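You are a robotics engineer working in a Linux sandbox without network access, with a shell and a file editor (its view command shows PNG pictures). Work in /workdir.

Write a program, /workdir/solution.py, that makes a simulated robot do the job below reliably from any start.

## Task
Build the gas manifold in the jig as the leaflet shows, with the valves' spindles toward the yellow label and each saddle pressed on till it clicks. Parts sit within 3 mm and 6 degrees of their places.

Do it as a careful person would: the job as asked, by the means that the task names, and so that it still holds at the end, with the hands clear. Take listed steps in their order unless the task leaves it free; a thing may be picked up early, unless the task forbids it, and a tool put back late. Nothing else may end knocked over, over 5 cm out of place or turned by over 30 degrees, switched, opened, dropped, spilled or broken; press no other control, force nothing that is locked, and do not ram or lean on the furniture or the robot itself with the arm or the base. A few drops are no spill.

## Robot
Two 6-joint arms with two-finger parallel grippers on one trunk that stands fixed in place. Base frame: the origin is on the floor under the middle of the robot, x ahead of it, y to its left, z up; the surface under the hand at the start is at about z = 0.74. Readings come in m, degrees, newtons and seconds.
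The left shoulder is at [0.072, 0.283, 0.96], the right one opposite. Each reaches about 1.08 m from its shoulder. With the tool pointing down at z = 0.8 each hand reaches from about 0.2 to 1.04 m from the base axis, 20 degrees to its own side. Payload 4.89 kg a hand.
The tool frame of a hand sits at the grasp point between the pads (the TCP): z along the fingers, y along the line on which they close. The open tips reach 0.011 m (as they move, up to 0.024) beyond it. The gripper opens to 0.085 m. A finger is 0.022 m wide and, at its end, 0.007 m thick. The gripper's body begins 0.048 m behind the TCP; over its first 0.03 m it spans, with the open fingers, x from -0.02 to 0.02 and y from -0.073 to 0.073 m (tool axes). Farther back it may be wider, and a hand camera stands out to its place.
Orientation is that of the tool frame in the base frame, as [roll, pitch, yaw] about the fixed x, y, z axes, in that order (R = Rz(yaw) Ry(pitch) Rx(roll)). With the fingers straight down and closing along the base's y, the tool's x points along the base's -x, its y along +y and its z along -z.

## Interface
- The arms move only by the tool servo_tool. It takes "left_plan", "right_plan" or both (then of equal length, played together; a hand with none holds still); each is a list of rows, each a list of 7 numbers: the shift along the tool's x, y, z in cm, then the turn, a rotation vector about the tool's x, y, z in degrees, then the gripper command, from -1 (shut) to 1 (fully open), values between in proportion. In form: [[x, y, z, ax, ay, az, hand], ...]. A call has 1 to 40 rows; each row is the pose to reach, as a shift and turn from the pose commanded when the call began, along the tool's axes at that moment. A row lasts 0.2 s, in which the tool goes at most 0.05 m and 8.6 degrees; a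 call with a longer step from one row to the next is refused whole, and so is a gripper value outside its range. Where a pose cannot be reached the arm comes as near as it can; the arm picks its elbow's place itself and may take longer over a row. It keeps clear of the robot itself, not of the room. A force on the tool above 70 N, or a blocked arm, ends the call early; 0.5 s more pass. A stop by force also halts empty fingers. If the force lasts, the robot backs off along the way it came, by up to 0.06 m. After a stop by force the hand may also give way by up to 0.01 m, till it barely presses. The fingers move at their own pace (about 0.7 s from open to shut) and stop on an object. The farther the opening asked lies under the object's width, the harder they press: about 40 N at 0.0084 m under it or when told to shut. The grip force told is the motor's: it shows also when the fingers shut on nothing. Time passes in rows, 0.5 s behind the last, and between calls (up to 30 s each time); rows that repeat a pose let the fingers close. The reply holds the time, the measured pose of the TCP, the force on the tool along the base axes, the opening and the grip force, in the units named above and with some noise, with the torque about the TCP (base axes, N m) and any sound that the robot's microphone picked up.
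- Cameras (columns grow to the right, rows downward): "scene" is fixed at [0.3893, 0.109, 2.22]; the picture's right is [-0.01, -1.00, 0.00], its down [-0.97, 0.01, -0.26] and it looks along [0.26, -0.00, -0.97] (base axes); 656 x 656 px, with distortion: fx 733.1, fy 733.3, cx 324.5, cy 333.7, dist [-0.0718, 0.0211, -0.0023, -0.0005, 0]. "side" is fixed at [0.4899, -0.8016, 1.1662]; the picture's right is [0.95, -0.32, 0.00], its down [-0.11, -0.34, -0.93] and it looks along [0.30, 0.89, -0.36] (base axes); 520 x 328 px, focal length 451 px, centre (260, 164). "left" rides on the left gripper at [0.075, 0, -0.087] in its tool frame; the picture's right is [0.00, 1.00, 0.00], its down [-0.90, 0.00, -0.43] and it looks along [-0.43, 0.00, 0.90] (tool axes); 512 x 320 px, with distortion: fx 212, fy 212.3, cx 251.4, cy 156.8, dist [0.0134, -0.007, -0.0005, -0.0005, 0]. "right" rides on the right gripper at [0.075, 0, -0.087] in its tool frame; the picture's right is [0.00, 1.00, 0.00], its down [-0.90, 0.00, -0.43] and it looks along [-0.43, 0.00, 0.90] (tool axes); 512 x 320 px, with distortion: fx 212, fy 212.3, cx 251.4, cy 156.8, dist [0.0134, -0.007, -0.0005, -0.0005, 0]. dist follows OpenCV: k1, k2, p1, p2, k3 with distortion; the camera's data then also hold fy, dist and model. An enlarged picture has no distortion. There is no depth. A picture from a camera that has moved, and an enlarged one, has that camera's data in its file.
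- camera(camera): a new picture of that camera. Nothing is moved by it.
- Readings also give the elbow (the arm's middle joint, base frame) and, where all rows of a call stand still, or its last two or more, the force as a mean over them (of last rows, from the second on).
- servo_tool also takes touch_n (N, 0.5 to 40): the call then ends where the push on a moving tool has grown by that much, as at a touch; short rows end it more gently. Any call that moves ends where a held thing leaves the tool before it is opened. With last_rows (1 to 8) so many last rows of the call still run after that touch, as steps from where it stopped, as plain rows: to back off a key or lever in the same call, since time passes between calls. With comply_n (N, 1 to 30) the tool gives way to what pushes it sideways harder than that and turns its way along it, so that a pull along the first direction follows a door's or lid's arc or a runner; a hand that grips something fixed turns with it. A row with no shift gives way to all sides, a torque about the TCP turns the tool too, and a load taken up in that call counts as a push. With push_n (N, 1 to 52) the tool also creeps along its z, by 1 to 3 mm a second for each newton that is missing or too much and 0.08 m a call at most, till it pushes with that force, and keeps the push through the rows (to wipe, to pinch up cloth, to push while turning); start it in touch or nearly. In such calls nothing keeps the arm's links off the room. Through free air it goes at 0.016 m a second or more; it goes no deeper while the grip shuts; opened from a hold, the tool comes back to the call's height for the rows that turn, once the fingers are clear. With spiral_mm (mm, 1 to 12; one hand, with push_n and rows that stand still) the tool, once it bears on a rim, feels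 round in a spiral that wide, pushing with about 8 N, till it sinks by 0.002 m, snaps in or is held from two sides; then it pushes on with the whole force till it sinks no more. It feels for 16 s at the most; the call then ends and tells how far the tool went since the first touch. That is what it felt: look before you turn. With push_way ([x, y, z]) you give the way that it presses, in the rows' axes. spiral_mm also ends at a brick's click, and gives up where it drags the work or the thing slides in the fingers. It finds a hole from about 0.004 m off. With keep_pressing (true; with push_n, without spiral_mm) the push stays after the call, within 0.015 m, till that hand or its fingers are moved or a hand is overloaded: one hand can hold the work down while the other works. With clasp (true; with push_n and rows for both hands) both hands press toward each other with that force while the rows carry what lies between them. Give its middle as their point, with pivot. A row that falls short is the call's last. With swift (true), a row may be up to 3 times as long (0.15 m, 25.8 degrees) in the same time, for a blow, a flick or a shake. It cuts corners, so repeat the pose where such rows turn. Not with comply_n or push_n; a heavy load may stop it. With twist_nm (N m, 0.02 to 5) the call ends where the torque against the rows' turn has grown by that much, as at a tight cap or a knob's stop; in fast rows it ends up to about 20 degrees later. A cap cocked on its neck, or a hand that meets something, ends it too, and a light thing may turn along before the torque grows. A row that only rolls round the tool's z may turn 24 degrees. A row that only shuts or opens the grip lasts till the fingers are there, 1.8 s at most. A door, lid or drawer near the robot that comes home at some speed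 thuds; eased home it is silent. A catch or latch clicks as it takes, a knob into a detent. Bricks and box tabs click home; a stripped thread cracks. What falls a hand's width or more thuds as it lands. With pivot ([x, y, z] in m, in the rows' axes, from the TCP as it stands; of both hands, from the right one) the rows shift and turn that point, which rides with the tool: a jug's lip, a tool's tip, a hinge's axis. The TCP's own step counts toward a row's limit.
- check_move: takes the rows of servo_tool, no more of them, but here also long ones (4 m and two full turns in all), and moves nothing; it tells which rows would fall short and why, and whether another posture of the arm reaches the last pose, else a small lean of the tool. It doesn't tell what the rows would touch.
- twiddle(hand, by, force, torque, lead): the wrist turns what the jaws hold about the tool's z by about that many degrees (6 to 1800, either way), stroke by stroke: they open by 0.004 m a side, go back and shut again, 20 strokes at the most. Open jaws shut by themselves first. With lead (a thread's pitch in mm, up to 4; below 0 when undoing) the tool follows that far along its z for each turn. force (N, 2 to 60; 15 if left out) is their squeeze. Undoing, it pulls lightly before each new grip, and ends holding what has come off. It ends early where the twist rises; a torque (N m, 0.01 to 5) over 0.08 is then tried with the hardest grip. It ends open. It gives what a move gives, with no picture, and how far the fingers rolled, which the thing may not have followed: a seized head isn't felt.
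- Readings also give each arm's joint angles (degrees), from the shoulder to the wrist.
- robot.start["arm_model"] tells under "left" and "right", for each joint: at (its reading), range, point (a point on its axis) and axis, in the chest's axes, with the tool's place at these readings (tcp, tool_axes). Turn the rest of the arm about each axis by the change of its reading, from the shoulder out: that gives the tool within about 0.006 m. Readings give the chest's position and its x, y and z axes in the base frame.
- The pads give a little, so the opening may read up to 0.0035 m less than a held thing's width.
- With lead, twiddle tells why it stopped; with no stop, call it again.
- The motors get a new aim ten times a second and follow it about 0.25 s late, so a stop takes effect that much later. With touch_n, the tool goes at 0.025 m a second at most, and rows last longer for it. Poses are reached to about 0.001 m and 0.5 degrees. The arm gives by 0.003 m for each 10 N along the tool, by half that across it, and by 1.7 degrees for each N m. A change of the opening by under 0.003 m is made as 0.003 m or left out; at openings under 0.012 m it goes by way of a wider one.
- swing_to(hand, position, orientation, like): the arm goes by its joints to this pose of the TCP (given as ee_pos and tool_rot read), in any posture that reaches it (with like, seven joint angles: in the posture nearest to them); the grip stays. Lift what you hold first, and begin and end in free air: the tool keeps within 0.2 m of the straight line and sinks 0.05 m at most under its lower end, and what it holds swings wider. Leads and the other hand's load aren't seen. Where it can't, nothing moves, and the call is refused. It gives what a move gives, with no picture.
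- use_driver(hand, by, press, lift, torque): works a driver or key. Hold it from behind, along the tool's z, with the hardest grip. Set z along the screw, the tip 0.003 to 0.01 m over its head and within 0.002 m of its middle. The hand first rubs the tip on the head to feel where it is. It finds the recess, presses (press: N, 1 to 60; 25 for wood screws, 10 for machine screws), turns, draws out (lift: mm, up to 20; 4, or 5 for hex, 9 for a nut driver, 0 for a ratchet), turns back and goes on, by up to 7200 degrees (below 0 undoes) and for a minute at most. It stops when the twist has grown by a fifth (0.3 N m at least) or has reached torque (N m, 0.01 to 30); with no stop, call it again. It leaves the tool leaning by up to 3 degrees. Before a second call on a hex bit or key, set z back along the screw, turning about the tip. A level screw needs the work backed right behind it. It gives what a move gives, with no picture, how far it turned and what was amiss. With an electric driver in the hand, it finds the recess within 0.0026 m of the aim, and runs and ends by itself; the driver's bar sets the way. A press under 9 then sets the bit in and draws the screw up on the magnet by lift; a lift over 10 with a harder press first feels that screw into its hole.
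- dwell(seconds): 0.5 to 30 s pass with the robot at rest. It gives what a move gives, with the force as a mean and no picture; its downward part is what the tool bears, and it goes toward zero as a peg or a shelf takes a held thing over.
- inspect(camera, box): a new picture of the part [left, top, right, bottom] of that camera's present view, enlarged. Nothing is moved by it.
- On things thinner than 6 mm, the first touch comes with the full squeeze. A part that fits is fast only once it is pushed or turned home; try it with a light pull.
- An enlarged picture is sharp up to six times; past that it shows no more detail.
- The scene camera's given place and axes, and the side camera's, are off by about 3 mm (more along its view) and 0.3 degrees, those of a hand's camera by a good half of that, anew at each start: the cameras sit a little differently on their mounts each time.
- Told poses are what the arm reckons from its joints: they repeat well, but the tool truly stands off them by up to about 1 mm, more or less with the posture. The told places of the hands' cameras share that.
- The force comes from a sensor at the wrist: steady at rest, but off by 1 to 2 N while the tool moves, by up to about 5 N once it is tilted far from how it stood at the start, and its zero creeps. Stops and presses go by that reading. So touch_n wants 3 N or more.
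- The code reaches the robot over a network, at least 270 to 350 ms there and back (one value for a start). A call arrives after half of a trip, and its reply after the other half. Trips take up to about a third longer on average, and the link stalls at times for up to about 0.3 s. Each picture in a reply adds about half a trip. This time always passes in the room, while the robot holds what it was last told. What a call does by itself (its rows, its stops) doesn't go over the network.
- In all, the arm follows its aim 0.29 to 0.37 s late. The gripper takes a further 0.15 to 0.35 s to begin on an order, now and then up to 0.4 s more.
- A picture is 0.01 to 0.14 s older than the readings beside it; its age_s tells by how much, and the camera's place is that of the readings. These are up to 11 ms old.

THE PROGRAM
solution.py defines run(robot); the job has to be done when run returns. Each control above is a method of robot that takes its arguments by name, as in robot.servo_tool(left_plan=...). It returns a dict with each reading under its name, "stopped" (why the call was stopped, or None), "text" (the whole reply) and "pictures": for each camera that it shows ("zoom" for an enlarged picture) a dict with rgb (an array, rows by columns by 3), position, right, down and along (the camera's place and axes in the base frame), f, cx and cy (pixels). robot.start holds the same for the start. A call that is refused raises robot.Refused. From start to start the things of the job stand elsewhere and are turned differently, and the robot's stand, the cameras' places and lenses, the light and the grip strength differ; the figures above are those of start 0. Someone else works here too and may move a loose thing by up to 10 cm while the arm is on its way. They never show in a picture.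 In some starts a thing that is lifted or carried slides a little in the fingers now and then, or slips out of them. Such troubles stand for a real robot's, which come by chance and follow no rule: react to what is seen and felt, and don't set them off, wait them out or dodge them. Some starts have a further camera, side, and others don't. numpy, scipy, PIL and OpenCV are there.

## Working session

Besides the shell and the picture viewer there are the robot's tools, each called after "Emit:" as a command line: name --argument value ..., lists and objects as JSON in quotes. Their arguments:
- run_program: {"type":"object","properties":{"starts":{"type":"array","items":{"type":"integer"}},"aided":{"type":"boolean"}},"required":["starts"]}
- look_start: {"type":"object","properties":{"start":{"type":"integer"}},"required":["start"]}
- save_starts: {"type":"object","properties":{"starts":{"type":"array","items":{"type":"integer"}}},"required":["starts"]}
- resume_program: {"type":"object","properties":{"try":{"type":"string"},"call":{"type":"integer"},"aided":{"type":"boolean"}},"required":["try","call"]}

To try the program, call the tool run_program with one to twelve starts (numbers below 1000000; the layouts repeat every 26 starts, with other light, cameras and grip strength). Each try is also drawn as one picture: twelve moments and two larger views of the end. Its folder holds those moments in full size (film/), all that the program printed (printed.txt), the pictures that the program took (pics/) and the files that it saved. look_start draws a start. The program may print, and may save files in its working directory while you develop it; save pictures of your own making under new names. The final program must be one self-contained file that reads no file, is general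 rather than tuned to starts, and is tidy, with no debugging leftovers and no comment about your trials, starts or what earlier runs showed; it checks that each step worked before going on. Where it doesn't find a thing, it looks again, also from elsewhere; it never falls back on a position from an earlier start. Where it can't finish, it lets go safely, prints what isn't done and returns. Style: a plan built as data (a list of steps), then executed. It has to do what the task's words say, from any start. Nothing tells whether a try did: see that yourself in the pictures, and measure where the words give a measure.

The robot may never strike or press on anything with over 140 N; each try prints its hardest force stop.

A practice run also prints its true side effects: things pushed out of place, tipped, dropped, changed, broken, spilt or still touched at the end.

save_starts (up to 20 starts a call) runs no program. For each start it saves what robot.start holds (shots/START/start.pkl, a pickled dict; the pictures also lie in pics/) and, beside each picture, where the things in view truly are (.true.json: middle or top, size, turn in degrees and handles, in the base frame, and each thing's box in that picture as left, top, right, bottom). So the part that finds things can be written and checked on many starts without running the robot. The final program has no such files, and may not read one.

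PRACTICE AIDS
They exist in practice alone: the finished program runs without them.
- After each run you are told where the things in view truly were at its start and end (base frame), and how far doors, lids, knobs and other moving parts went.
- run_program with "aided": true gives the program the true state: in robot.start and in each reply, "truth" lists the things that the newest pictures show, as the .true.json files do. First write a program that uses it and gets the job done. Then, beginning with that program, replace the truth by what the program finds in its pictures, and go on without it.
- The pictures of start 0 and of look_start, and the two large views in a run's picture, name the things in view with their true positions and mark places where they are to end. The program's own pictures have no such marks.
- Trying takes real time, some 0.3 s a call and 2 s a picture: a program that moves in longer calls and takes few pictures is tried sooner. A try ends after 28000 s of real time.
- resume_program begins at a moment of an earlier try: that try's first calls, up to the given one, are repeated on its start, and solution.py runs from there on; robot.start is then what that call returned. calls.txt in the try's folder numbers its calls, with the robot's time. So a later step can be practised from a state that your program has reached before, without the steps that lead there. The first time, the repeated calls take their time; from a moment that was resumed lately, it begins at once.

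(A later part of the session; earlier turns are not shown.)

```bash
cd /workdir && cat dev/src/30_*.py dev/src/40_*.py
```

```text
# ---------------------------------------------------------------- vision

EDGE_WAYS = 8
Placed = namedtuple("Placed", "shape pose")
Match = namedtuple("Match", "score pose")
Trace = namedtuple("Trace", "points pixels normals")


def colour_maps(rgb):
    """How much each pixel belongs to each of the colours."""
    r, g, b = np.moveaxis(rgb, 2, 0)
    total = r + g + b + 30
    warm, yellow = (r - g) / total, (g - b) / total
    blue = ramp(yellow, -0.05, -0.12)
    red = ramp(warm, 0.10, 0.20)
    green = ramp(warm, -0.05, -0.11) * (1 - blue)
    rest = (1 - blue) * (1 - red) * (1 - green)
    gold = rest * ramp(yellow, 0.03, 0.09)
    dark = rest * ramp(total, 330, 230)
    return np.stack([green, gold, red, blue, dark, (rest - dark) * ramp(yellow, 0.26, 0.12)])


def edge_maps(rgb):
    """How much of an edge lies near each pixel, for each direction of its normal."""
    smooth = cv2.GaussianBlur(rgb, (0, 0), 0.7)
    dx, dy = (cv2.Sobel(smooth, cv2.CV_32F, *order) / 8 for order in ((1, 0), (0, 1)))
    xx, yy, xy = (dx * dx).sum(2), (dy * dy).sum(2), (dx * dy).sum(2)
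    weight = (xx + yy) / (xx + yy + 60) / (xx + yy + 1e-3) ** 3
    maps = []
    for angle in np.arange(EDGE_WAYS) * np.pi / EDGE_WAYS:
        c, s = float(np.cos(angle)), float(np.sin(angle))
        edge = weight * (c * c * xx + 2 * c * s * xy + s * s * yy) ** 3
        maps.append(cv2.GaussianBlur(edge, (0, 0), 0.7) - 0.5 * cv2.GaussianBlur(edge, (0, 0), 5))
    return np.stack(maps) / 0.7


class Picture:
    """An undistorted picture with its camera's pose."""

    def __init__(self, rgb, pose, focal, centre):
        self.rgb, self.pose, self.focal = np.asarray(rgb, np.float32), pose, focal
        self.centre, self.eye = np.asarray(centre, float), pose[:3, 3]
        self.size = np.array(self.rgb.shape[1::-1])
        self.reductions, self.layers = {}, None

    @classmethod
    def from_reply(cls, data, pose=None):
        if pose is None:
            axes = Rotation.from_matrix(np.array([data["right"], data["down"], data["along"]]).T)
            pose = frame(axes.as_matrix(), np.array(data["position"]) * 1000)
        return cls(data["rgb"], pose, data["f"], (data["cx"], data["cy"]))

    def project(self, points):
        local = (points - self.eye) @ self.pose[:3, :3]
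        return local[..., :2] / np.maximum(local[..., 2:], 1) * self.focal + self.centre

    def rays(self, pixels):
        flat = (pixels - self.centre) / self.focal
        return np.insert(flat, 2, 1, axis=-1) @ self.pose[:3, :3].T

    def on_plane(self, pixels, point, normal=UP):
        rays = self.rays(pixels)
        return self.eye + rays * ((point - self.eye) @ normal / (rays @ normal))[..., None]

    def grain(self, point):
        """The size of a pixel at a point."""
        return max((point - self.eye) @ self.pose[:3, 2], 1) / self.focal

    def holds(self, pixels, margin=3):
        return ((pixels >= margin) & (pixels < self.size - margin)).all(-1)

    def reduced(self, point, grain):
        """This picture, shrunk till a pixel covers about that grain at the point."""
        level = max(0, round(3 * np.log2(grain / self.grain(point))))
        if level not in self.reductions:
            scale = 2 ** (-level / 3)
            rgb = cv2.resize(self.rgb, None, fx=scale, fy=scale, interpolation=cv2.INTER_AREA)
            small = Picture(rgb, self.pose, self.focal * scale, (self.centre + 0.5) * scale - 0.5)
            small.layers = np.concatenate([colour_maps(rgb), edge_maps(rgb)])
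            self.reductions[level] = small
        return self.reductions[level]

    def cast(self, things, rays):
        """Reach and colour of the first of the things that each ray meets."""
        reach, colour = np.full(len(rays), np.inf), np.full(len(rays), NO_COLOUR)
        for thing in things:
            hit, tint = thing.shape.cast(apply(inv(thing.pose), self.eye), rays @ thing.pose[:3, :3])
            reach, colour = np.minimum(reach, hit), np.where(hit < reach, tint, colour)
        return reach, colour

    def trace(self, thing, others, spacing):
        """The points of a thing's edges that show in this picture, some pixels apart."""
        step = spacing * self.grain(apply(thing.pose, thing.shape.middle))
        points, ways = thing.shape.outline(apply(inv(thing.pose), self.eye), step)
        points, ways = apply(thing.pose, points), ways @ thing.pose[:3, :3].T
        pixels = self.project(points)
        keep = np.flatnonzero(self.holds(pixels))
        rays = points[keep] - self.eye
        keep = keep[self.cast([thing, *others], rays)[0] > 1 - 0.4 / np.linalg.norm(rays, axis=1)]
        along = unit(self.project(points[keep] + 0.1 * ways[keep]) - pixels[keep])
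        return Trace(points[keep], pixels[keep], along[:, ::-1] * [1, -1])

    def silhouette(self, things, margin=0):
        mask = np.zeros(self.size[::-1], np.uint8)
        for thing in things:
            for quad in self.project(apply(thing.pose, thing.shape.quads)):
                cv2.fillConvexPoly(mask, np.round(quad).astype(np.int32), 1)
        return cv2.dilate(mask, disc(margin)) > 0

    def template(self, thing, others):
        """Layers, pixels and weights whose weighted sum tells how well the thing shows:
        half of it from edges, half from the change of colour across them."""
        _, pixels, normals = self.trace(thing, others, 2.5)
        if len(pixels) < 12:
            return []
        ways = np.round(np.arctan2(normals[:, 1], normals[:, 0]) / np.pi * EDGE_WAYS).astype(int)
        sides = np.stack([pixels + 1.2 * normals, pixels - 1.2 * normals])
        colours = self.cast([thing, *others], self.rays(sides.reshape(-1, 2)))[1].reshape(2, -1)
        terms = [(6 + ways % EDGE_WAYS, pixels, np.full(len(ways), 0.5 / len(ways)))]
        borders = {colour: (colours == colour) & (colours[::-1] != colour) for colour in set(thing.shape.colours)}
        total = sum(np.sqrt(border.sum()) for border in borders.values())
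        for colour, border in borders.items():
            count = border.sum()
            if count:
                weight = np.full(count, 0.5 / np.sqrt(count) / total)
                terms += [(np.full(count, colour), sides[border], weight),
                          (np.full(count, colour), sides[::-1][border], -weight)]
        layers, places, weights = (np.concatenate(field) for field in zip(*terms))
        return list(zip(layers.tolist(), np.round(places).astype(int).tolist(), weights.tolist()))


def search(picture, shape, poses, radius, grain, others=(), normal=UP):
    """Slides the shape, from each of the poses, over a plane to where it shows best.
    Returns the matches, the best first."""
    middle = apply(poses[0], shape.middle)
    view = picture.reduced(middle, grain)
    reach = int(np.ceil(radius / view.grain(middle)))
    width, height = view.size
    matches = []
    for pose in poses:
        scores = np.zeros((2 * reach + 1,) * 2, np.float32)
        for layer, (u, v), weight in view.template(Placed(shape, pose), others):
            left, top = max(u - reach, 0), max(v - reach, 0)
            right, bottom = min(u + reach + 1, width), min(v + reach + 1, height)
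            scores[top - v + reach:bottom - v + reach, left - u + reach:right - u + reach] += (
                weight * view.layers[layer, top:bottom, left:right])
        row, column = np.unravel_index(scores.argmax(), scores.shape)
        middle = apply(pose, shape.middle)
        found = view.on_plane(view.project(middle) + [column - reach, row - reach], middle, normal)
        matches.append(Match(float(scores[row, column]), shift(*found - middle) @ pose))
    return sorted(matches, key=lambda match: -match.score)


def edges_near(rgb, pixels, normals, reach):
    """Offsets along the normals, and strengths, of the edges near the pixels."""
    steps = np.arange(-reach - 3, reach + 4)
    line = pixels[:, None] + normals[:, None] * steps[:, None]
    beside = normals[:, None, ::-1] * [1.5, -1.5]
    profile = sum(cv2.remap(rgb, (line + k * beside).astype(np.float32), None, cv2.INTER_LINEAR,
                            borderMode=cv2.BORDER_REPLICATE) for k in (-1, 0, 1)) / 3
    slope = np.linalg.norm(gaussian_filter1d(profile, 1.0, axis=1, order=1), axis=2)[:, 2:-2]
    before, here, after = slope[:, :-2], slope[:, 1:-1], slope[:, 2:]
    peak = (here > before) & (here >= after) & (here > 2.5)
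    fraction = 0.5 * (before - after) / np.where(peak, before - 2 * here + after, 1)
    return steps[3:-3] + fraction * peak, peak * here / (here + 10)


def refine(pictures, shape, pose, slack, grain, others=(), axes=np.eye(3), about=None, swell=0.35):
    """Fits the shape's edges to those of the pictures. The slack tells how far the pose may
    be off: three shifts and three turns, along the axes, about a point of the shape.
    A seventh unknown lets the thing look a little larger or smaller than it is."""
    about = shape.middle if about is None else about
    stiffness = np.diag(10 / np.array([*slack, swell]) ** 2)
    moved = np.zeros(7)
    for blur in (1.5, 1.0, 0.6, 0.3, 0.2):
        pivot, middle = apply(pose, about), apply(pose, shape.middle)
        jacobians, observations = [], []
        for picture in pictures:
            points, pixels, normals = picture.trace(Placed(shape, pose), others, 3)
            if len(points) < 12:
                continue
            motions = [*axes.T, *(np.cross(np.radians(axis), points - pivot) for axis in axes.T),
                       (points - middle) / shape.radius]
            jacobians.append(np.stack([((picture.project(points + 0.01 * motion) - pixels) * normals).sum(1) * 100
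                                       for motion in motions], 1))
            spread = max(0.9, blur * grain / picture.grain(pivot))
            observations.append((*edges_near(picture.rgb, pixels, normals, int(3 * spread) + 2), spread))
        step = np.zeros(7)
        for _ in range(10):
            hessian, gradient = stiffness.copy(), -stiffness @ moved
            for jacobian, (offsets, strengths, spread) in zip(jacobians, observations):
                votes = strengths * np.exp(-0.5 * ((offsets - (jacobian @ step)[:, None]) / spread) ** 2)
                support = votes.sum(1) + 0.15
                hessian += jacobian.T @ (jacobian * (1 - 0.15 / support)[:, None])
                gradient += jacobian.T @ ((votes * offsets).sum(1) / support)
            step = np.linalg.solve(hessian, gradient)
        moved[:6] += step[:6]
        pose = shift(*axes @ step[:3]) @ turned_about(pose, pivot, axes @ step[3:6])
    return pose


def locate(picture, kind, poses, radius, slack, others=(), axes=np.eye(3), normal=UP, about=None, tries=2):
    """Searches from the poses, fits the best finds and returns the best match.
    A score of 1 is that of a thing of this kind in plain view."""
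    shape, grain = kind.shape, kind.grain
    matches = []
    for _, pose in search(picture, shape, poses, radius, grain, others, normal)[:tries]:
        pose = search(picture, shape, [pose], min(radius, 4 * grain), grain, others, normal)[0].pose
        pose = refine([picture], shape, pose, slack, grain, others, axes, about)
        matches.append(Match(search(picture, shape, [pose], 0, grain, others)[0].score / kind.plain, pose))
    return max(matches, key=lambda match: match.score)


# ---------------------------------------------------------------- kinds of things

Hold = namedtuple("Hold", "axis centre width size cover cost")
Grips = namedtuple("Grips", "poses widths costs families")


def rest_poses(shape, balance, twins):
    """The ways a shape can lie on the bench, steadiest first, each with the angle at which it tips."""
    rests = []
    for plane in np.unique(ConvexHull(shape.corners).equations.round(4), axis=0):
        lying = frame(Rotation.align_vectors([UP], [-plane[:3]])[0].as_matrix())
        lying = shift(*-apply(lying, shape.middle)[:2], -plane[3]) @ lying
        corners, centre = apply(lying, shape.corners), apply(lying, balance)
        foot = cv2.convexHull(corners[corners[:, 2] < 0.5, :2].astype(np.float32))
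        margin = cv2.pointPolygonTest(foot, centre[:2].tolist(), True)
        rests.append((np.degrees(np.arctan2(margin, centre[2])), lying))
    kept = []
    for tipping, lying in sorted(rests, key=lambda rest: -rest[0]):
        if tipping > 10 and all((lying @ twin)[2, :3] @ other[2, :3] < 0.985 for twin in twins for _, other in kept):
            kept.append((tipping, lying))
    return kept


def grip_families(shape, hold):
    """For each way from which the hand can come to a hold: the tool poses, in the part's frame,
    whose pads meet its two faces and nothing else, and their costs."""
    skin = shape.skin(0.8) - hold.centre
    axis = unit(hold.axis)
    across = skin @ axis
    flat = skin - np.outer(across, axis)
    distance = np.linalg.norm(flat, axis=1)
    faces = [flat[(distance < hold.size) & (abs(across * side - hold.width / 2) < 0.35)] for side in BOTH]
    jutting = flat[(abs(across) > hold.width / 2 + 0.8) & (distance < 70)][::2]
    first = unit(np.cross(axis, UP if abs(axis[2]) < 0.9 else [1, 0, 0]))
    for angle in np.radians(np.arange(0, 360, 15)):
        z = np.cos(angle) * first + np.sin(angle) * np.cross(axis, first)
        x = np.cross(axis, z)
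        deepest = min(14, 78 + (flat @ z)[abs(flat @ x) < 95].min())
        family = []
        for aside in (-8, -4, 0, 4, 8):
            full = 0
            for depth in np.arange(-4.5, deepest):
                if ((abs(jutting @ x - aside) < 12) & (jutting @ z < depth + 1)).any() or full > 3:
                    break
                cover = min(((abs(face @ x - aside) < 10) & (face @ z < depth - 1)).mean() for face in faces)
                full += cover > 0.99
                if cover >= hold.cover:
                    family.append((hold.centre + aside * x + (depth - tip_depth(hold.width)) * z,
                                   hold.cost + 2 * (1 - cover) + abs(aside) / 16 - 0.08 * full))
        for side in BOTH if family else ():
            yield [(frame(np.stack([side * x, side * axis, z], 1), origin), cost) for origin, cost in family]


class Kind:
    """What is known of one kind of thing.

    grain: the size of detail by which it is recognised. plain: how well it matches in plain view.
    yaw_step: how finely its turn is searched. usual: how it lies at the start.
    twins: turns that leave it the same. holds: pairs of faces to grip it by.
    squeeze: how far under its width the fingers are sent. lean: the best angle between its
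    axis and the fingers, if there is one. wobble: how far it is expected to turn between them.
    """

    def __init__(self, name, shape, grain, plain, yaw_step, usual=np.eye(4), twins=(np.eye(4),),
                 balance=None, holds=(), squeeze=10, lean=None, wobble=5):
        self.name, self.shape, self.grain, self.plain, self.yaw_step = name, shape, grain, plain, yaw_step
        self.twins, self.holds, self.squeeze, self.lean, self.wobble = twins, holds, squeeze, lean, wobble
        corners = apply(usual, shape.corners)
        self.usual = shift(*-apply(usual, shape.middle)[:2], -corners[:, 2].min()) @ usual
        self.rests = rest_poses(shape, np.array(balance, float), twins) if holds else []

    @lru_cache(None)
    def grips(self):
        found, known = [], np.zeros((0, 3, 3))
        for hold in self.holds:
            for family in grip_families(self.shape, hold):
                axes = family[0][0][:3, :3]
                if len(self.twins) == 1 or not (abs(known - axes).max((1, 2)) < 0.01).any():
                    known = np.concatenate([known, np.array(self.twins)[:, :3, :3] @ axes])
                    toll = 0 if self.lean is None else abs(np.degrees(np.arccos(abs(axes[2, 2]))) - self.lean) / 12
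                    found += [(pose, hold.width, cost + toll, len(known)) for pose, cost in family]
        return Grips(*(np.array(field) for field in zip(*found)))


def level(angle):
    return np.cos(np.radians(angle)), np.sin(np.radians(angle)), 0


JIG_KIND = Kind("jig", JIG, 2.0, 0.72, 3)
BOARD_KIND = Kind("seal board", BOARD, 2.0, 0.85, 5)
LEAFLET_KIND = Kind("leaflet", LEAFLET, 6.0, 0.8, 4)
VALVE_KIND = Kind(
    "valve", VALVE, 1.0, 0.5, 7.5, balance=(0, -1.5, 12),
    holds=[Hold((1, 0, 0), (0, 0, 13), 26, 14, 0.25, 0),
           Hold((0, 1, 0), (0, -11.05, 14), 69.3, 6, 0.7, 4),
           *(Hold(level(angle), (0, 0, 30), 8.06, 3.6, 0.55, 6) for angle in range(0, 180, 18))])
SEAL_KIND = Kind(
    "seal", SEAL, 0.7, 0.8, 360, balance=(0, 0, 2.5),
    twins=[side @ turn(z=angle) for side in (np.eye(4), shift(z=5) @ turn(x=180)) for angle in range(0, 360, 15)],
    holds=[Hold((0, 1, 0), (0, 0, 2.5), 15.6, 4, 0.55, 0)], squeeze=1.7, lean=30, wobble=1)
PIPE_KIND = Kind(
    "pipe", PIPE, 2.0, 0.7, 2, balance=(55, 0, 14),
    holds=[Hold((0, np.cos(roll), np.sin(roll)), (x, 0, 11.1), 16.24, 10, 0.6, abs(x - 60) / 15 + 4 * abs(roll))
           for x in (0, 60, 75) for roll in np.radians([0, -36, 36, -54, 54])])
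SADDLE_KIND = Kind(
    "saddle", SADDLE, 0.9, 0.7, 10, usual=turn(y=90), twins=[np.eye(4), turn(z=180)], balance=(0, 0, 17.5),
    holds=[Hold((0, 1, 0), (0, 0, 16), 25.6, 14, 0.13, 0),
           Hold((1, 0, 0), (0, 0, 19), 16, 14, 0.4, 4),
           Hold((0, 0.615, 0.789), (0, -2, 14.17), 35.9, 10, 0.3, 5)])


class Thing:
    def __init__(self, kind, pose):
        self.kind, self.shape, self.pose = kind, kind.shape, pose
        self.built = False
        self.seen_close = False

    @property
    def middle(self):
        return apply(self.pose, self.shape.middle)
```

```bash
cd /workdir && cat dev/src/50_*.py dev/src/60_*.py dev/src/70_*.py
```

```text
# ---------------------------------------------------------------- the bench

TOP_GRAIN = 0.8
BEYOND_REACH = 80
FOUND, SURE = 0.62, 0.8
LYING = (10, 10, 0.02, 0.02, 0.02, 10)
GRID = (BENCH_AREA[1] - BENCH_AREA[0]).astype(int)


def top_view(tiles, masks=None):
    """Pictures from one place, joined into one that looks straight down; and where it has content."""
    eye = tiles[0].eye
    size = (GRID[::-1] / TOP_GRAIN).astype(int)
    view = Picture(np.zeros((*size[::-1], 3)), frame([[0, -1, 0], [-1, 0, 0], [0, 0, -1]], eye),
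                   (eye[2] - BENCH_Z) / TOP_GRAIN, (BENCH_AREA[1] - eye[:2])[::-1] / TOP_GRAIN)
    weights = np.zeros(size[::-1], np.float32)
    for tile, mask in zip(tiles, masks or [False] * len(tiles)):
        quad = np.float32([(0.4, 0.4), (0.6, 0.4), (0.6, 0.6), (0.4, 0.6)] * tile.size)
        warp = cv2.getPerspectiveTransform(quad, np.float32(view.project(eye + tile.rays(quad) * 500)))
        content = np.pad(np.ones(tile.size[::-1], np.uint8) & ~np.asarray(mask), 1)
        weight = cv2.warpPerspective(cv2.distanceTransform(content, cv2.DIST_L2, 3)[1:-1, 1:-1] ** 2, warp, size)
        view.rgb += weight[..., None] * cv2.warpPerspective(tile.rgb, warp, size, borderMode=cv2.BORDER_REPLICATE)
        weights += weight
    view.rgb /= np.maximum(weights, 1e-3)[..., None]
    return view, weights > 9


def peaks_of(mask, scale, least):
    """The pixels where a mask is densest, densest first, no two within about twice the scale."""
    shrink = max(1, int(scale / TOP_GRAIN / 4))
    small = cv2.resize(np.float32(mask), None, fx=1 / shrink, fy=1 / shrink, interpolation=cv2.INTER_AREA)
    sigma = scale / TOP_GRAIN / shrink
    density = cv2.GaussianBlur(small, (0, 0), sigma)
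    while density.max() * 2 * np.pi * scale ** 2 > least:
        peak = cv2.minMaxLoc(density)[3]
        yield (np.array(peak) + 0.5) * shrink - 0.5
        cv2.circle(density, peak, int(2.5 * sigma), 0, -1)


def to_grid(mask):
    """A top view's mask as a map over the bench, indexed by x and y in mm."""
    return cv2.resize(np.uint8(mask[::-1, ::-1]), tuple(GRID[::-1]), interpolation=cv2.INTER_NEAREST) > 0


def cells(points):
    index = np.clip((points[..., :2] - BENCH_AREA[0] + 0.5).astype(np.int32), 0, GRID - 1)
    return index[..., 0], index[..., 1]


class Bench:
    """What lies on the bench, as far as it has been seen."""

    def __init__(self):
        self.things = []
        self.top = np.zeros(GRID, bool)
        self.bare = np.zeros(GRID, bool)
        self.clutter = np.zeros(GRID, bool)

    def all(self, *kinds):
        return [thing for thing in self.things if thing.kind in kinds]

    def loose(self, kind):
        return [thing for thing in self.all(kind) if not thing.built]

    @property
    def jig(self):
        return next(iter(self.all(JIG_KIND)), None)

    def near(self, point, distance, but=None):
        return [thing for thing in self.things if thing is not but
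                and np.linalg.norm(thing.middle - point) < distance + thing.shape.radius]

    def at_seat(self, step, thing):
        """Whether a thing lies on or close by the step's seat."""
        return np.linalg.norm(thing.middle - apply(self.jig.pose @ step.seat, thing.shape.middle)) < 15

    def correct(self, thing, pose, about):
        """Notes a pose seen from close by. What is built follows the jig, and what was only
        surveyed shares the survey's error."""
        offset = apply(pose, about) - apply(thing.pose, about)
        for other in self.things:
            if thing.kind is JIG_KIND and other.built:
                other.pose = pose @ inv(thing.pose) @ other.pose
            elif not (thing.seen_close or other.seen_close or other is thing) and np.linalg.norm(offset) < 12:
                other.pose = shift(*offset[:2]) @ other.pose
        thing.pose, thing.seen_close = pose, True

    def forget_loose(self):
        self.things = [thing for thing in self.things if thing.built or thing.kind in (JIG_KIND, LEAFLET_KIND)]
        self.bare[:] = self.clutter[:] = False

    def survey(self, view, content, step):
        """Adds the things that a top view shows, and notes where the bench is bare or cluttered."""
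        if self.jig:
            match = locate(view, JIG_KIND, [self.jig.pose], 20, LYING, self.near(self.jig.middle, 0, self.jig))
            if match.score > FOUND:
                view = Picture(view.rgb, shift(*(self.jig.pose - match.pose)[:2, 3]) @ view.pose, view.focal, view.centre)
                self.find_seated(view, step)
        colours = colour_maps(cv2.GaussianBlur(view.rgb, (0, 0), 0.7)) > 0.5
        green = cv2.morphologyEx(np.uint8(colours[GREEN] & content), cv2.MORPH_OPEN, disc(2))
        top = self.bench_top(green) & content
        odd = top & ~colours[GREEN]
        self.find_large(view, LEAFLET_KIND, odd & colours[PALE], 90, 10000, 50, range(-122, -57, 4))
        sought = odd & ~view.silhouette(self.all(LEAFLET_KIND), 7)
        sought[:int(BEYOND_REACH / TOP_GRAIN)] = False
        self.find_large(view, JIG_KIND, sought & colours[BLUE], 100, 1500, 45)
        self.find_large(view, BOARD_KIND, sought & colours[PALE] & ~view.silhouette(self.things, 4), 40, 2500, 25)
        self.find_large(view, PIPE_KIND, sought & colours[DARK] & ~view.silhouette(self.things, 4), 120, 1500, 110)
        self.find_small(view, sought, colours)
        unknown = np.uint8(odd & ~view.silhouette(self.things, 6))
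        self.top |= to_grid(top)
        self.bare |= to_grid(green > 0)
        self.clutter |= to_grid(cv2.morphologyEx(unknown, cv2.MORPH_OPEN, disc(2)) > 0)
        self.clutter &= ~self.bare

    @staticmethod
    def bench_top(green):
        """The convex region round the large green patches."""
        _, labels, stats, _ = cv2.connectedComponentsWithStats(green)
        large = np.flatnonzero(stats[1:, cv2.CC_STAT_AREA] > 0.05 * green.sum()) + 1
        top = np.zeros_like(green)
        if len(large):
            cv2.fillConvexPoly(top, cv2.convexHull(cv2.findNonZero(np.uint8(np.isin(labels, large)))), 1)
        return cv2.erode(top, disc(4)) > 0

    def match_at(self, view, kind, pixel, radius, rests, yaws=None):
        """The best match of a kind that lies in one of these ways near a pixel."""
        fixtures = self.all(JIG_KIND, BOARD_KIND) if kind.shape.radius < 60 else []
        ray = view.rays(pixel[None])
        reach = view.cast(fixtures, ray)[0][0]
        floor = BENCH_Z if np.isinf(reach) else view.eye[2] + reach * ray[0, 2]
        poses = []
        for rest in rests:
            place = view.on_plane(pixel, (floor + apply(rest, kind.shape.middle)[2]) * UP)
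            poses += [shift(*place[:2], floor) @ turn(z=yaw) @ rest for yaw in yaws or np.arange(0, 360, kind.yaw_step)]
        return locate(view, kind, poses, radius, LYING, tries=3)

    def find_seated(self, view, step):
        """Notes a part that has come onto the step's seat without having been checked."""
        seated = Thing(step.kind, self.jig.pose @ step.seat)
        others = self.near(seated.middle, seated.shape.radius)
        if not any(thing.kind is step.kind and not thing.built for thing in others):
            score, seated.pose = locate(view, step.kind, [seated.pose], 3, LYING, others)
            LOG(" seated?", round(score, 2))
            if score > FOUND:
                self.things.append(seated)

    def find_large(self, view, kind, mask, scale, least, radius, yaws=None):
        if self.all(kind):
            return
        best = Match(FOUND, None)
        for rests in filter(None, ([kind.usual], [rest for _, rest in kind.rests])):
            for pixel, _ in zip(peaks_of(mask, scale, least), range(4)):
                if best.score < SURE:
                    best = max(best, self.match_at(view, kind, pixel, radius, rests, yaws), key=lambda match: match.score)
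        LOG(' big', kind.name, round(best.score, 2), best.pose is not None and best.pose[:2, 3].round())
        if best.pose is not None:
            self.things.append(Thing(kind, best.pose))

    def find_small(self, view, odd, colours):
        """Explains what is left, patch by patch, as seals, valves or saddles."""
        label = Placed(Shape(LABEL), self.jig.pose) if self.jig else None
        parts = self.all(VALVE_KIND, SEAL_KIND, PIPE_KIND, SADDLE_KIND)
        vivid = (colours[GOLD] | colours[RED]) & ~view.silhouette(parts + [label] * bool(label), 4)
        left = odd & (vivid | ~view.silhouette(self.things, 4))
        large = cv2.morphologyEx(np.uint8(left), cv2.MORPH_OPEN, disc(28 / TOP_GRAIN))
        left &= colours[RED] | (cv2.dilate(large, disc(14 / TOP_GRAIN)) == 0)
        for kinds, mask, radius in (([SEAL_KIND], colours[RED], 8), ([VALVE_KIND, SADDLE_KIND], ~colours[RED], 18)):
            for pixel in peaks_of(left & mask, 9, 25):
                u, v = np.round(pixel).astype(int)
                if (left & mask)[max(v - 16, 0):v + 17, max(u - 16, 0):u + 17].sum() * TOP_GRAIN ** 2 < 25:
                    continue
                (score, pose), kind = self.best_small(view, kinds, pixel, radius)
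                LOG(' small', kind.name, round(score, 2), pose[:3, 3].round())
                found = Thing(kind, pose)
                if score > FOUND and all(np.linalg.norm(found.middle - old.middle) > 14 for old in self.all(kind)):
                    self.things.append(found)
                    left &= ~view.silhouette([found], 4)

    def best_small(self, view, kinds, pixel, radius):
        matches = [(self.match_at(view, kind, pixel, radius, [kind.usual]), kind) for kind in kinds]
        if max(match.score for match, _ in matches) < SURE:
            matches += [(self.match_at(view, kind, pixel, radius, [rest for _, rest in kind.rests]), kind)
                        for kind in kinds]
        return max(matches, key=lambda pair: pair[0].score)


# ---------------------------------------------------------------- the arms' reach

SIDES = LEFT, RIGHT = 1, -1
UPPER_ARM, FOREARM, WRIST_ASIDE, WRIST, TOOL = 425.0, 392.0, 134.0, 100.0, 242.0
JOINT_LIMITS = np.array([(-160, 160), (-85, 105), (12, 155), (-55, 260), (25, 155), (-171, 171)])
DOWN = turn(y=180)


def shoulder(side):
    return np.array([60.0, 420.0 * side, 960.0])


def arm_plane(heading):
    """Level unit vectors along and across the plane in which an arm bends."""
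    c, s = np.cos(heading), np.sin(heading)
    return np.stack([c, s, 0 * c], -1), np.stack([-s, c, 0 * c], -1)


def posture(side, tools):
    """For a stack of tool poses: the six joint angles (NaN out of reach) and points inside the arm."""
    x, z = tools[:, :3, 0], tools[:, :3, 2]
    wrist = tools[:, :3, 3] - TOOL * z - shoulder(side)
    with np.errstate(invalid="ignore"):
        heading = np.arctan2(wrist[:, 1], wrist[:, 0]) + side * np.arcsin(WRIST_ASIDE / np.hypot(*wrist.T[:2]))
        along, across = arm_plane(heading)
        link = unit(np.cross(z, across))
        end = wrist - WRIST * link + side * WRIST_ASIDE * across
        bend = np.arccos(((end * end).sum(1) - UPPER_ARM ** 2 - FOREARM ** 2) / (2 * UPPER_ARM * FOREARM))
    lean = (np.arctan2((end * along).sum(1), end[:, 2])
            - np.arctan2(FOREARM * np.sin(bend), UPPER_ARM + FOREARM * np.cos(bend)))
    joints = np.degrees(np.stack([
        heading, lean, bend, lean + bend + np.arctan2(link[:, 2], (link * along).sum(1)),
        np.pi / 2 + side * np.arcsin(np.clip((z * across).sum(1), -1, 1)),
        np.arctan2((np.cross(x, link) * z).sum(1), -(link * x).sum(1))], 1))
    elbow = UPPER_ARM * (np.sin(lean)[:, None] * along + np.cos(lean)[:, None] * UP)
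    points = [(elbow + end) / 2, (elbow + 3 * end) / 4, end, end - side * 70 * across, wrist - WRIST * link, wrist]
    return joints, np.nan_to_num(np.stack(points, 1)) + shoulder(side)


def tool_poses(side, joints):
    """The tool poses for a stack of joint angles."""
    heading, lean, bend, pitch, swing, roll = np.radians(joints).T[:, :, None]
    along, across = arm_plane(heading[:, 0])
    pitch, swing = pitch - lean - bend, side * (swing - np.pi / 2)
    end = sum(length * (np.sin(angle) * along + np.cos(angle) * UP)
              for length, angle in ((UPPER_ARM, lean), (FOREARM, lean + bend)))
    link = np.cos(pitch) * along + np.sin(pitch) * UP
    z = np.cos(swing) * np.cross(across, link) + np.sin(swing) * across
    x = Rotation.from_rotvec(roll * z).apply(-link)
    origin = shoulder(side) + end + WRIST * link - side * WRIST_ASIDE * across + TOOL * z
    poses = np.tile(np.eye(4), (len(joints), 1, 1))
    poses[:, :3] = np.stack([x, np.cross(z, x), z, origin], 2)
    return poses


def joint_room(joints):
    """How far the nearest joint is from its limit; negative out of reach."""
    return np.nan_to_num(np.minimum(joints - JOINT_LIMITS[:, 0], JOINT_LIMITS[:, 1] - joints).min(1), nan=-1)


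def in_rows(poses_at):
    """The fewest even samples of a path that a row can each go."""
    count = 1
    while True:
        poses = poses_at(np.linspace(0, 1, count + 1)[:, None])
        steps = inv(poses[:-1]) @ poses[1:]
        excess = max(np.linalg.norm(steps[:, :3, 3], axis=1).max() / 46,
                     np.degrees(Rotation.from_matrix(steps[:, :3, :3]).magnitude()).max() / 8.2)
        if excess <= 1:
            return list(poses[1:])
        count = max(count + 1, int(count * excess))


def straight(start, end):
    """Rows along a straight line."""
    rotation = rotation_of(end @ inv(start))
    return in_rows(lambda shares: np.array([
        shift(*share * (end - start)[:3, 3]) @ turned_about(start, start[:3, 3], share * rotation)
        for share in shares]))


def swing(side, start, end):
    """Rows along which the joints turn evenly."""
    joints = posture(side, np.array([start, end]))[0]
    return in_rows(lambda shares: tool_poses(side, joints[0] + shares * (joints[1] - joints[0])))


# ---------------------------------------------------------------- planning

HOVER = 45.0
GAP = 12.0
CLUTTER_HEIGHT = 90.0
LEG_COST = 4.0
Leg = namedtuple("Leg", "cost side grip width start end twin final")


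def way_in(tool):
    """The line, as near to upright as the pads allow, on which the open hand comes and goes."""
    return unit(UP - tool[:3, 1] * tool[2, 1])


class Relief:
    """How high the bench is at each place, grown by the margins that fingers, hand and arm need."""

    def __init__(self, bench, without=None):
        heights = np.float32(BENCH_Z + CLUTTER_HEIGHT * (bench.clutter & ~bench.bare))
        for thing in bench.things:
            if thing is not without:
                points = apply(thing.pose, thing.shape.skin(1.0 if thing.shape.radius < 60 else 2.0))
                np.maximum.at(heights, cells(points), np.float32(points[:, 2]))
        if without is not None:
            points = apply(without.pose, without.shape.skin(0.7))
            under = cells(points)
            heights[under] = np.where(abs(heights[under] - points[:, 2].min()) < 2.5, BENCH_Z, heights[under])
        self.tight, self.roomy, self.wide = (cv2.dilate(heights, disc(margin)) for margin in (2, 5, 9))
        self.far = cv2.dilate(heights, np.ones((101, 101), np.uint8))
        self.free = bench.top & (self.roomy < BENCH_Z + 0.5) & cv2.dilate(np.uint8(bench.bare), disc(15)).astype(bool)
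        if without is not None:
            self.free[cells(apply(without.pose, without.shape.skin(1.0)))] |= without.pose[2, 3] < BENCH_Z + 40

    @staticmethod
    def room(heights, poses, points):
        """For each pose, how far the lowest of the points that it carries is above the heights."""
        rooms = [np.zeros(0)]
        for start in range(0, len(poses), 400):
            carried = apply(np.float32(poses[start:start + 400]), np.float32(points))
            rooms.append((carried[..., 2] - heights[cells(carried)]).min(1))
        return np.concatenate(rooms)

    def arm_room(self, links):
        return (links[..., 2] - self.far[cells(links)]).min(1) - 62

    def hand_costs(self, tools, width):
        """What it costs to have the hand, open or shut on that width, at each of these poses."""
        widths = round(width), round(width + GAP)
        tips = np.concatenate([fingers(opening).corners for opening in widths])
        costs = np.full(len(tools), np.inf)
        index = np.flatnonzero(self.room(self.tight, tools, tips) > 0.9)
        body = self.room(self.wide, tools[index], hand_body(widths[1]).skin(14))
        index, body = index[body > 4], body[body > 4]
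        skin = np.concatenate([tips, *(fingers(opening).skin(5) for opening in widths)])
        tight, roomy = (self.room(heights, tools[index], skin) for heights in (self.tight, self.roomy))
        costs[index] = np.where(tight > 0.9, ramp(tight, 2.5, 0.9) + 0.7 * ramp(roomy, 0.9, -3) + ramp(body, 14, 4), np.inf)
        return costs

    def tool_costs(self, tools, widths):
        """What it costs the left and the right arm to work at each of these tool poses."""
        costs = np.full((2, len(tools)), np.inf)
        index = np.flatnonzero(tools[:, 2, 2] < -0.48)
        near = tools[index]
        tilt = np.degrees(np.arccos(np.clip(-near[:, 2, 2], -1, 1)))
        style = 0.8 * (tilt / 45) ** 2 + 3 * abs(near[:, 2, 1]) + ramp(near[:, 2, 0], 0.2, -0.8)
        for row, side in enumerate(SIDES):
            joints, links = posture(side, near)
            room = np.minimum(joint_room(joints), joint_room(posture(side, shift(z=HOVER) @ near)[0]))
            clear = self.arm_room(links)
            costs[row, index] = np.where((room > 0) & (clear > 0), style + ramp(room, 14, 0) + ramp(clear, 20, 0), np.inf)
        for width in np.unique(widths):
            index = np.flatnonzero((widths == width) & (costs.min(0) < np.inf))
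            costs[:, index] += self.hand_costs(tools[index], width)
        return costs

    def grip_costs(self, kind, pose, grips, widths):
        """For each arm and grip on a part at a pose: the cost, and the twin of the pose that gives it."""
        tools = (pose @ np.array(kind.twins))[:, None] @ grips
        costs = self.tool_costs(tools.reshape(-1, 4, 4), np.tile(widths, len(tools)))
        costs = costs.reshape(2, len(tools), -1)
        return costs.min(1), costs.argmin(1)

    def stops(self, kind, start, goal):
        """Free places on the bench, the handiest first, each as the poses that the part could take there."""
        room = cv2.distanceTransform(np.pad(np.uint8(self.free), 1), cv2.DIST_L2, 5)[1:-1:10, 1:-1:10]
        places = np.stack(np.indices(room.shape), -1) * 10 + BENCH_AREA[0]
        reach = np.minimum(*(np.linalg.norm(places - shoulder(side)[:2], axis=2) for side in BOTH))
        detour = sum(np.linalg.norm(places - pose[:2, 3], axis=2) for pose in (start, goal))
        costs = np.where(room > 42, detour / 500 + 2 * ramp(room, 90, 42) + 4 * ramp(reach, 820, 1020), np.inf)
        yaws = [0] if kind.yaw_step == 360 else range(0, 360, 30)
        while costs.min() < np.inf:
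            best = np.unravel_index(costs.argmin(), costs.shape)
            poses = [shift(*places[best], BENCH_Z) @ turn(z=yaw) @ rest
                     for tipping, rest in kind.rests if tipping > 20 for yaw in yaws]
            yield costs[best], [pose for pose in poses if self.free[cells(apply(pose, kind.shape.skin(5)))].all()]
            costs[np.linalg.norm(places - places[best], axis=2) < 90] = np.inf

    def path(self, side, start, end, opening, load=np.zeros((0, 3))):
        """Rows from one pose in free air to another, over everything between; load: points in the hand."""
        opening = round(opening)
        points = np.concatenate([fingers(opening).skin(5), hand_body(opening).skin(14), load])
        for rise in (0, 25, 50, 80, 120, 160, 210, 260):
            height = max(start[2, 3], end[2, 3]) + rise
            for ends in ([(start, end)] if rise == 0 else []) + [[raised(side, pose, height) for pose in (start, end)]]:
                rows = swing(side, *ends)
                joints = posture(side, np.array([ends[0], *rows]))[0]
                shares = np.linspace(0, len(rows), 5 * len(rows) + 1)
                tools = tool_poses(side, np.stack([np.interp(shares, range(len(joints)), q) for q in joints.T], 1))
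                if self.room(self.wide, tools, points).min() > 14 and self.arm_room(posture(side, tools)[1]).min() > 0:
                    return ([*straight(start, ends[0]), ends[0]] * (ends[0] is not start) + rows
                            + [ends[1], *straight(ends[1], end)] * (ends[1] is not end))
        raise Trouble("no free way for the arm")


def raised(side, pose, height):
    """The pose at a greater height, drawn toward the shoulder as far as the arm needs."""
    if height - pose[2, 3] < 1:
        return pose
    inward = unit((shoulder(side) - pose[:3, 3]) * [1, 1, 0])
    for pull in range(0, 200, 10):
        higher = shift(*pull * inward + (height - pose[2, 3]) * UP) @ pose
        if posture(side, higher[None])[0][0, 2] > 8:
            break
    return higher


class Planner:
    """Finds the first leg of the cheapest way to bring a part to a goal.
    Shunned are the (side, tool pose) pairs with which it has failed before."""

    def __init__(self, bench, thing, goal, shunned):
        self.thing, self.kind, self.relief = thing, thing.kind, Relief(bench, thing)
        self.stops = self.relief.stops(self.kind, thing.pose, goal)
        self.ends, self.tolls = [goal], [0.0]
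        self.grips = grips = self.kind.grips()
        self.take, twins = self.relief.grip_costs(self.kind, thing.pose, grips.poses, grips.widths)
        self.put = self.relief.grip_costs(self.kind, goal, grips.poses, grips.widths)[0]
        self.starts = thing.pose @ np.array(self.kind.twins)[twins]
        for side, tool in shunned:
            tools = self.starts[SIDES.index(side)] @ grips.poses
            self.take[SIDES.index(side)] += 3 * ((np.linalg.norm(tools[:, :3, 3] - tool[:3, 3], axis=1) < 30)
                                                 & ((tools[:, :3, :3] * tool[:3, :3]).sum((1, 2)) > 2.9))

    def add_stops(self, count):
        for _, (toll, poses) in zip(range(count), self.stops):
            self.ends += poses
            self.tolls += [toll] * len(poses)

    def promising(self):
        """Of each family of grips, those that are best for taking, for putting, and for both."""
        chosen = set()
        for costs in np.concatenate([self.take, self.put, self.take + self.put]) + self.grips.costs:
            order = np.argsort(costs)[:np.isfinite(costs).sum()]
            chosen.update(order[np.unique(self.grips.families[order], return_index=True)[1]])
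        return np.array(sorted(chosen), int)

    def first_leg(self, thorough=False):
        """The first of up to three legs by way of the stops added so far, or None."""
        if self.take.min() == np.inf:
            return None
        chosen = self.promising()
        if thorough:
            chosen = np.union1d(chosen, np.arange(0, len(self.grips.costs), 3))
        poses, widths, own, _ = (field[chosen] for field in self.grips)
        costs = np.array([self.put[:, chosen]]
                         + [self.relief.grip_costs(self.kind, end, poses, widths)[0] for end in self.ends[1:]])
        to_go = np.array([0] + [np.inf] * (len(costs) - 1))
        for _ in range(2):
            held = (costs + to_go[:, None, None]).min(0) + own
            to_go[1:] = LEG_COST + np.array(self.tolls[1:]) + (costs[1:] + held).min((1, 2), initial=np.inf)
        totals = self.take[:, chosen] + own + costs + to_go[:, None, None]
        if totals.min() == np.inf:
            return None
        end, row, grip = np.unravel_index(totals.argmin(), totals.shape)
        leg = Leg(totals.min(), SIDES[row], poses[grip], widths[grip], self.starts[row, chosen[grip]], None, None, None)
        return self.ending(leg, end)[1]

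    def ending(self, leg, end):
        """The cost of ending a leg at one of the ends, and that leg."""
        costs, twins = self.relief.grip_costs(self.kind, self.ends[end], leg.grip[None], [leg.width])
        row = SIDES.index(leg.side)
        twin = self.kind.twins[twins[row, 0]]
        return costs[row, 0] + self.tolls[end], leg._replace(end=self.ends[end] @ twin, twin=twin, final=end == 0)

    def set_down(self, leg):
        """The leg, ended at a stop on the bench instead; None if there is none."""
        self.add_stops(5)
        cost, leg = min((self.ending(leg, end) for end in range(1, len(self.ends))),
                        key=lambda pair: pair[0], default=(np.inf, None))
        return leg if cost < np.inf else None


def plan_leg(bench, things, goal, shunned):
    """Of these parts, the planner and the first leg of the one that is best brought to the goal."""
    planners = [Planner(bench, thing, goal, shunned) for thing in things]
    for stops, thorough in ((0, False), (4, False), (4, True)):
        options = []
        for planner in planners:
            planner.add_stops(stops)
            leg = planner.first_leg(thorough)
            if leg:
                options.append((planner, leg))
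                if stops:
                    break
        if options:
            planner, leg = min(options, key=lambda option: option[1].cost)
            if not stops and leg.cost > LEG_COST + 4:
                planner.add_stops(4)
                leg = planner.first_leg()
            return planner, leg
    raise Trouble("no grip can take the part there")
```

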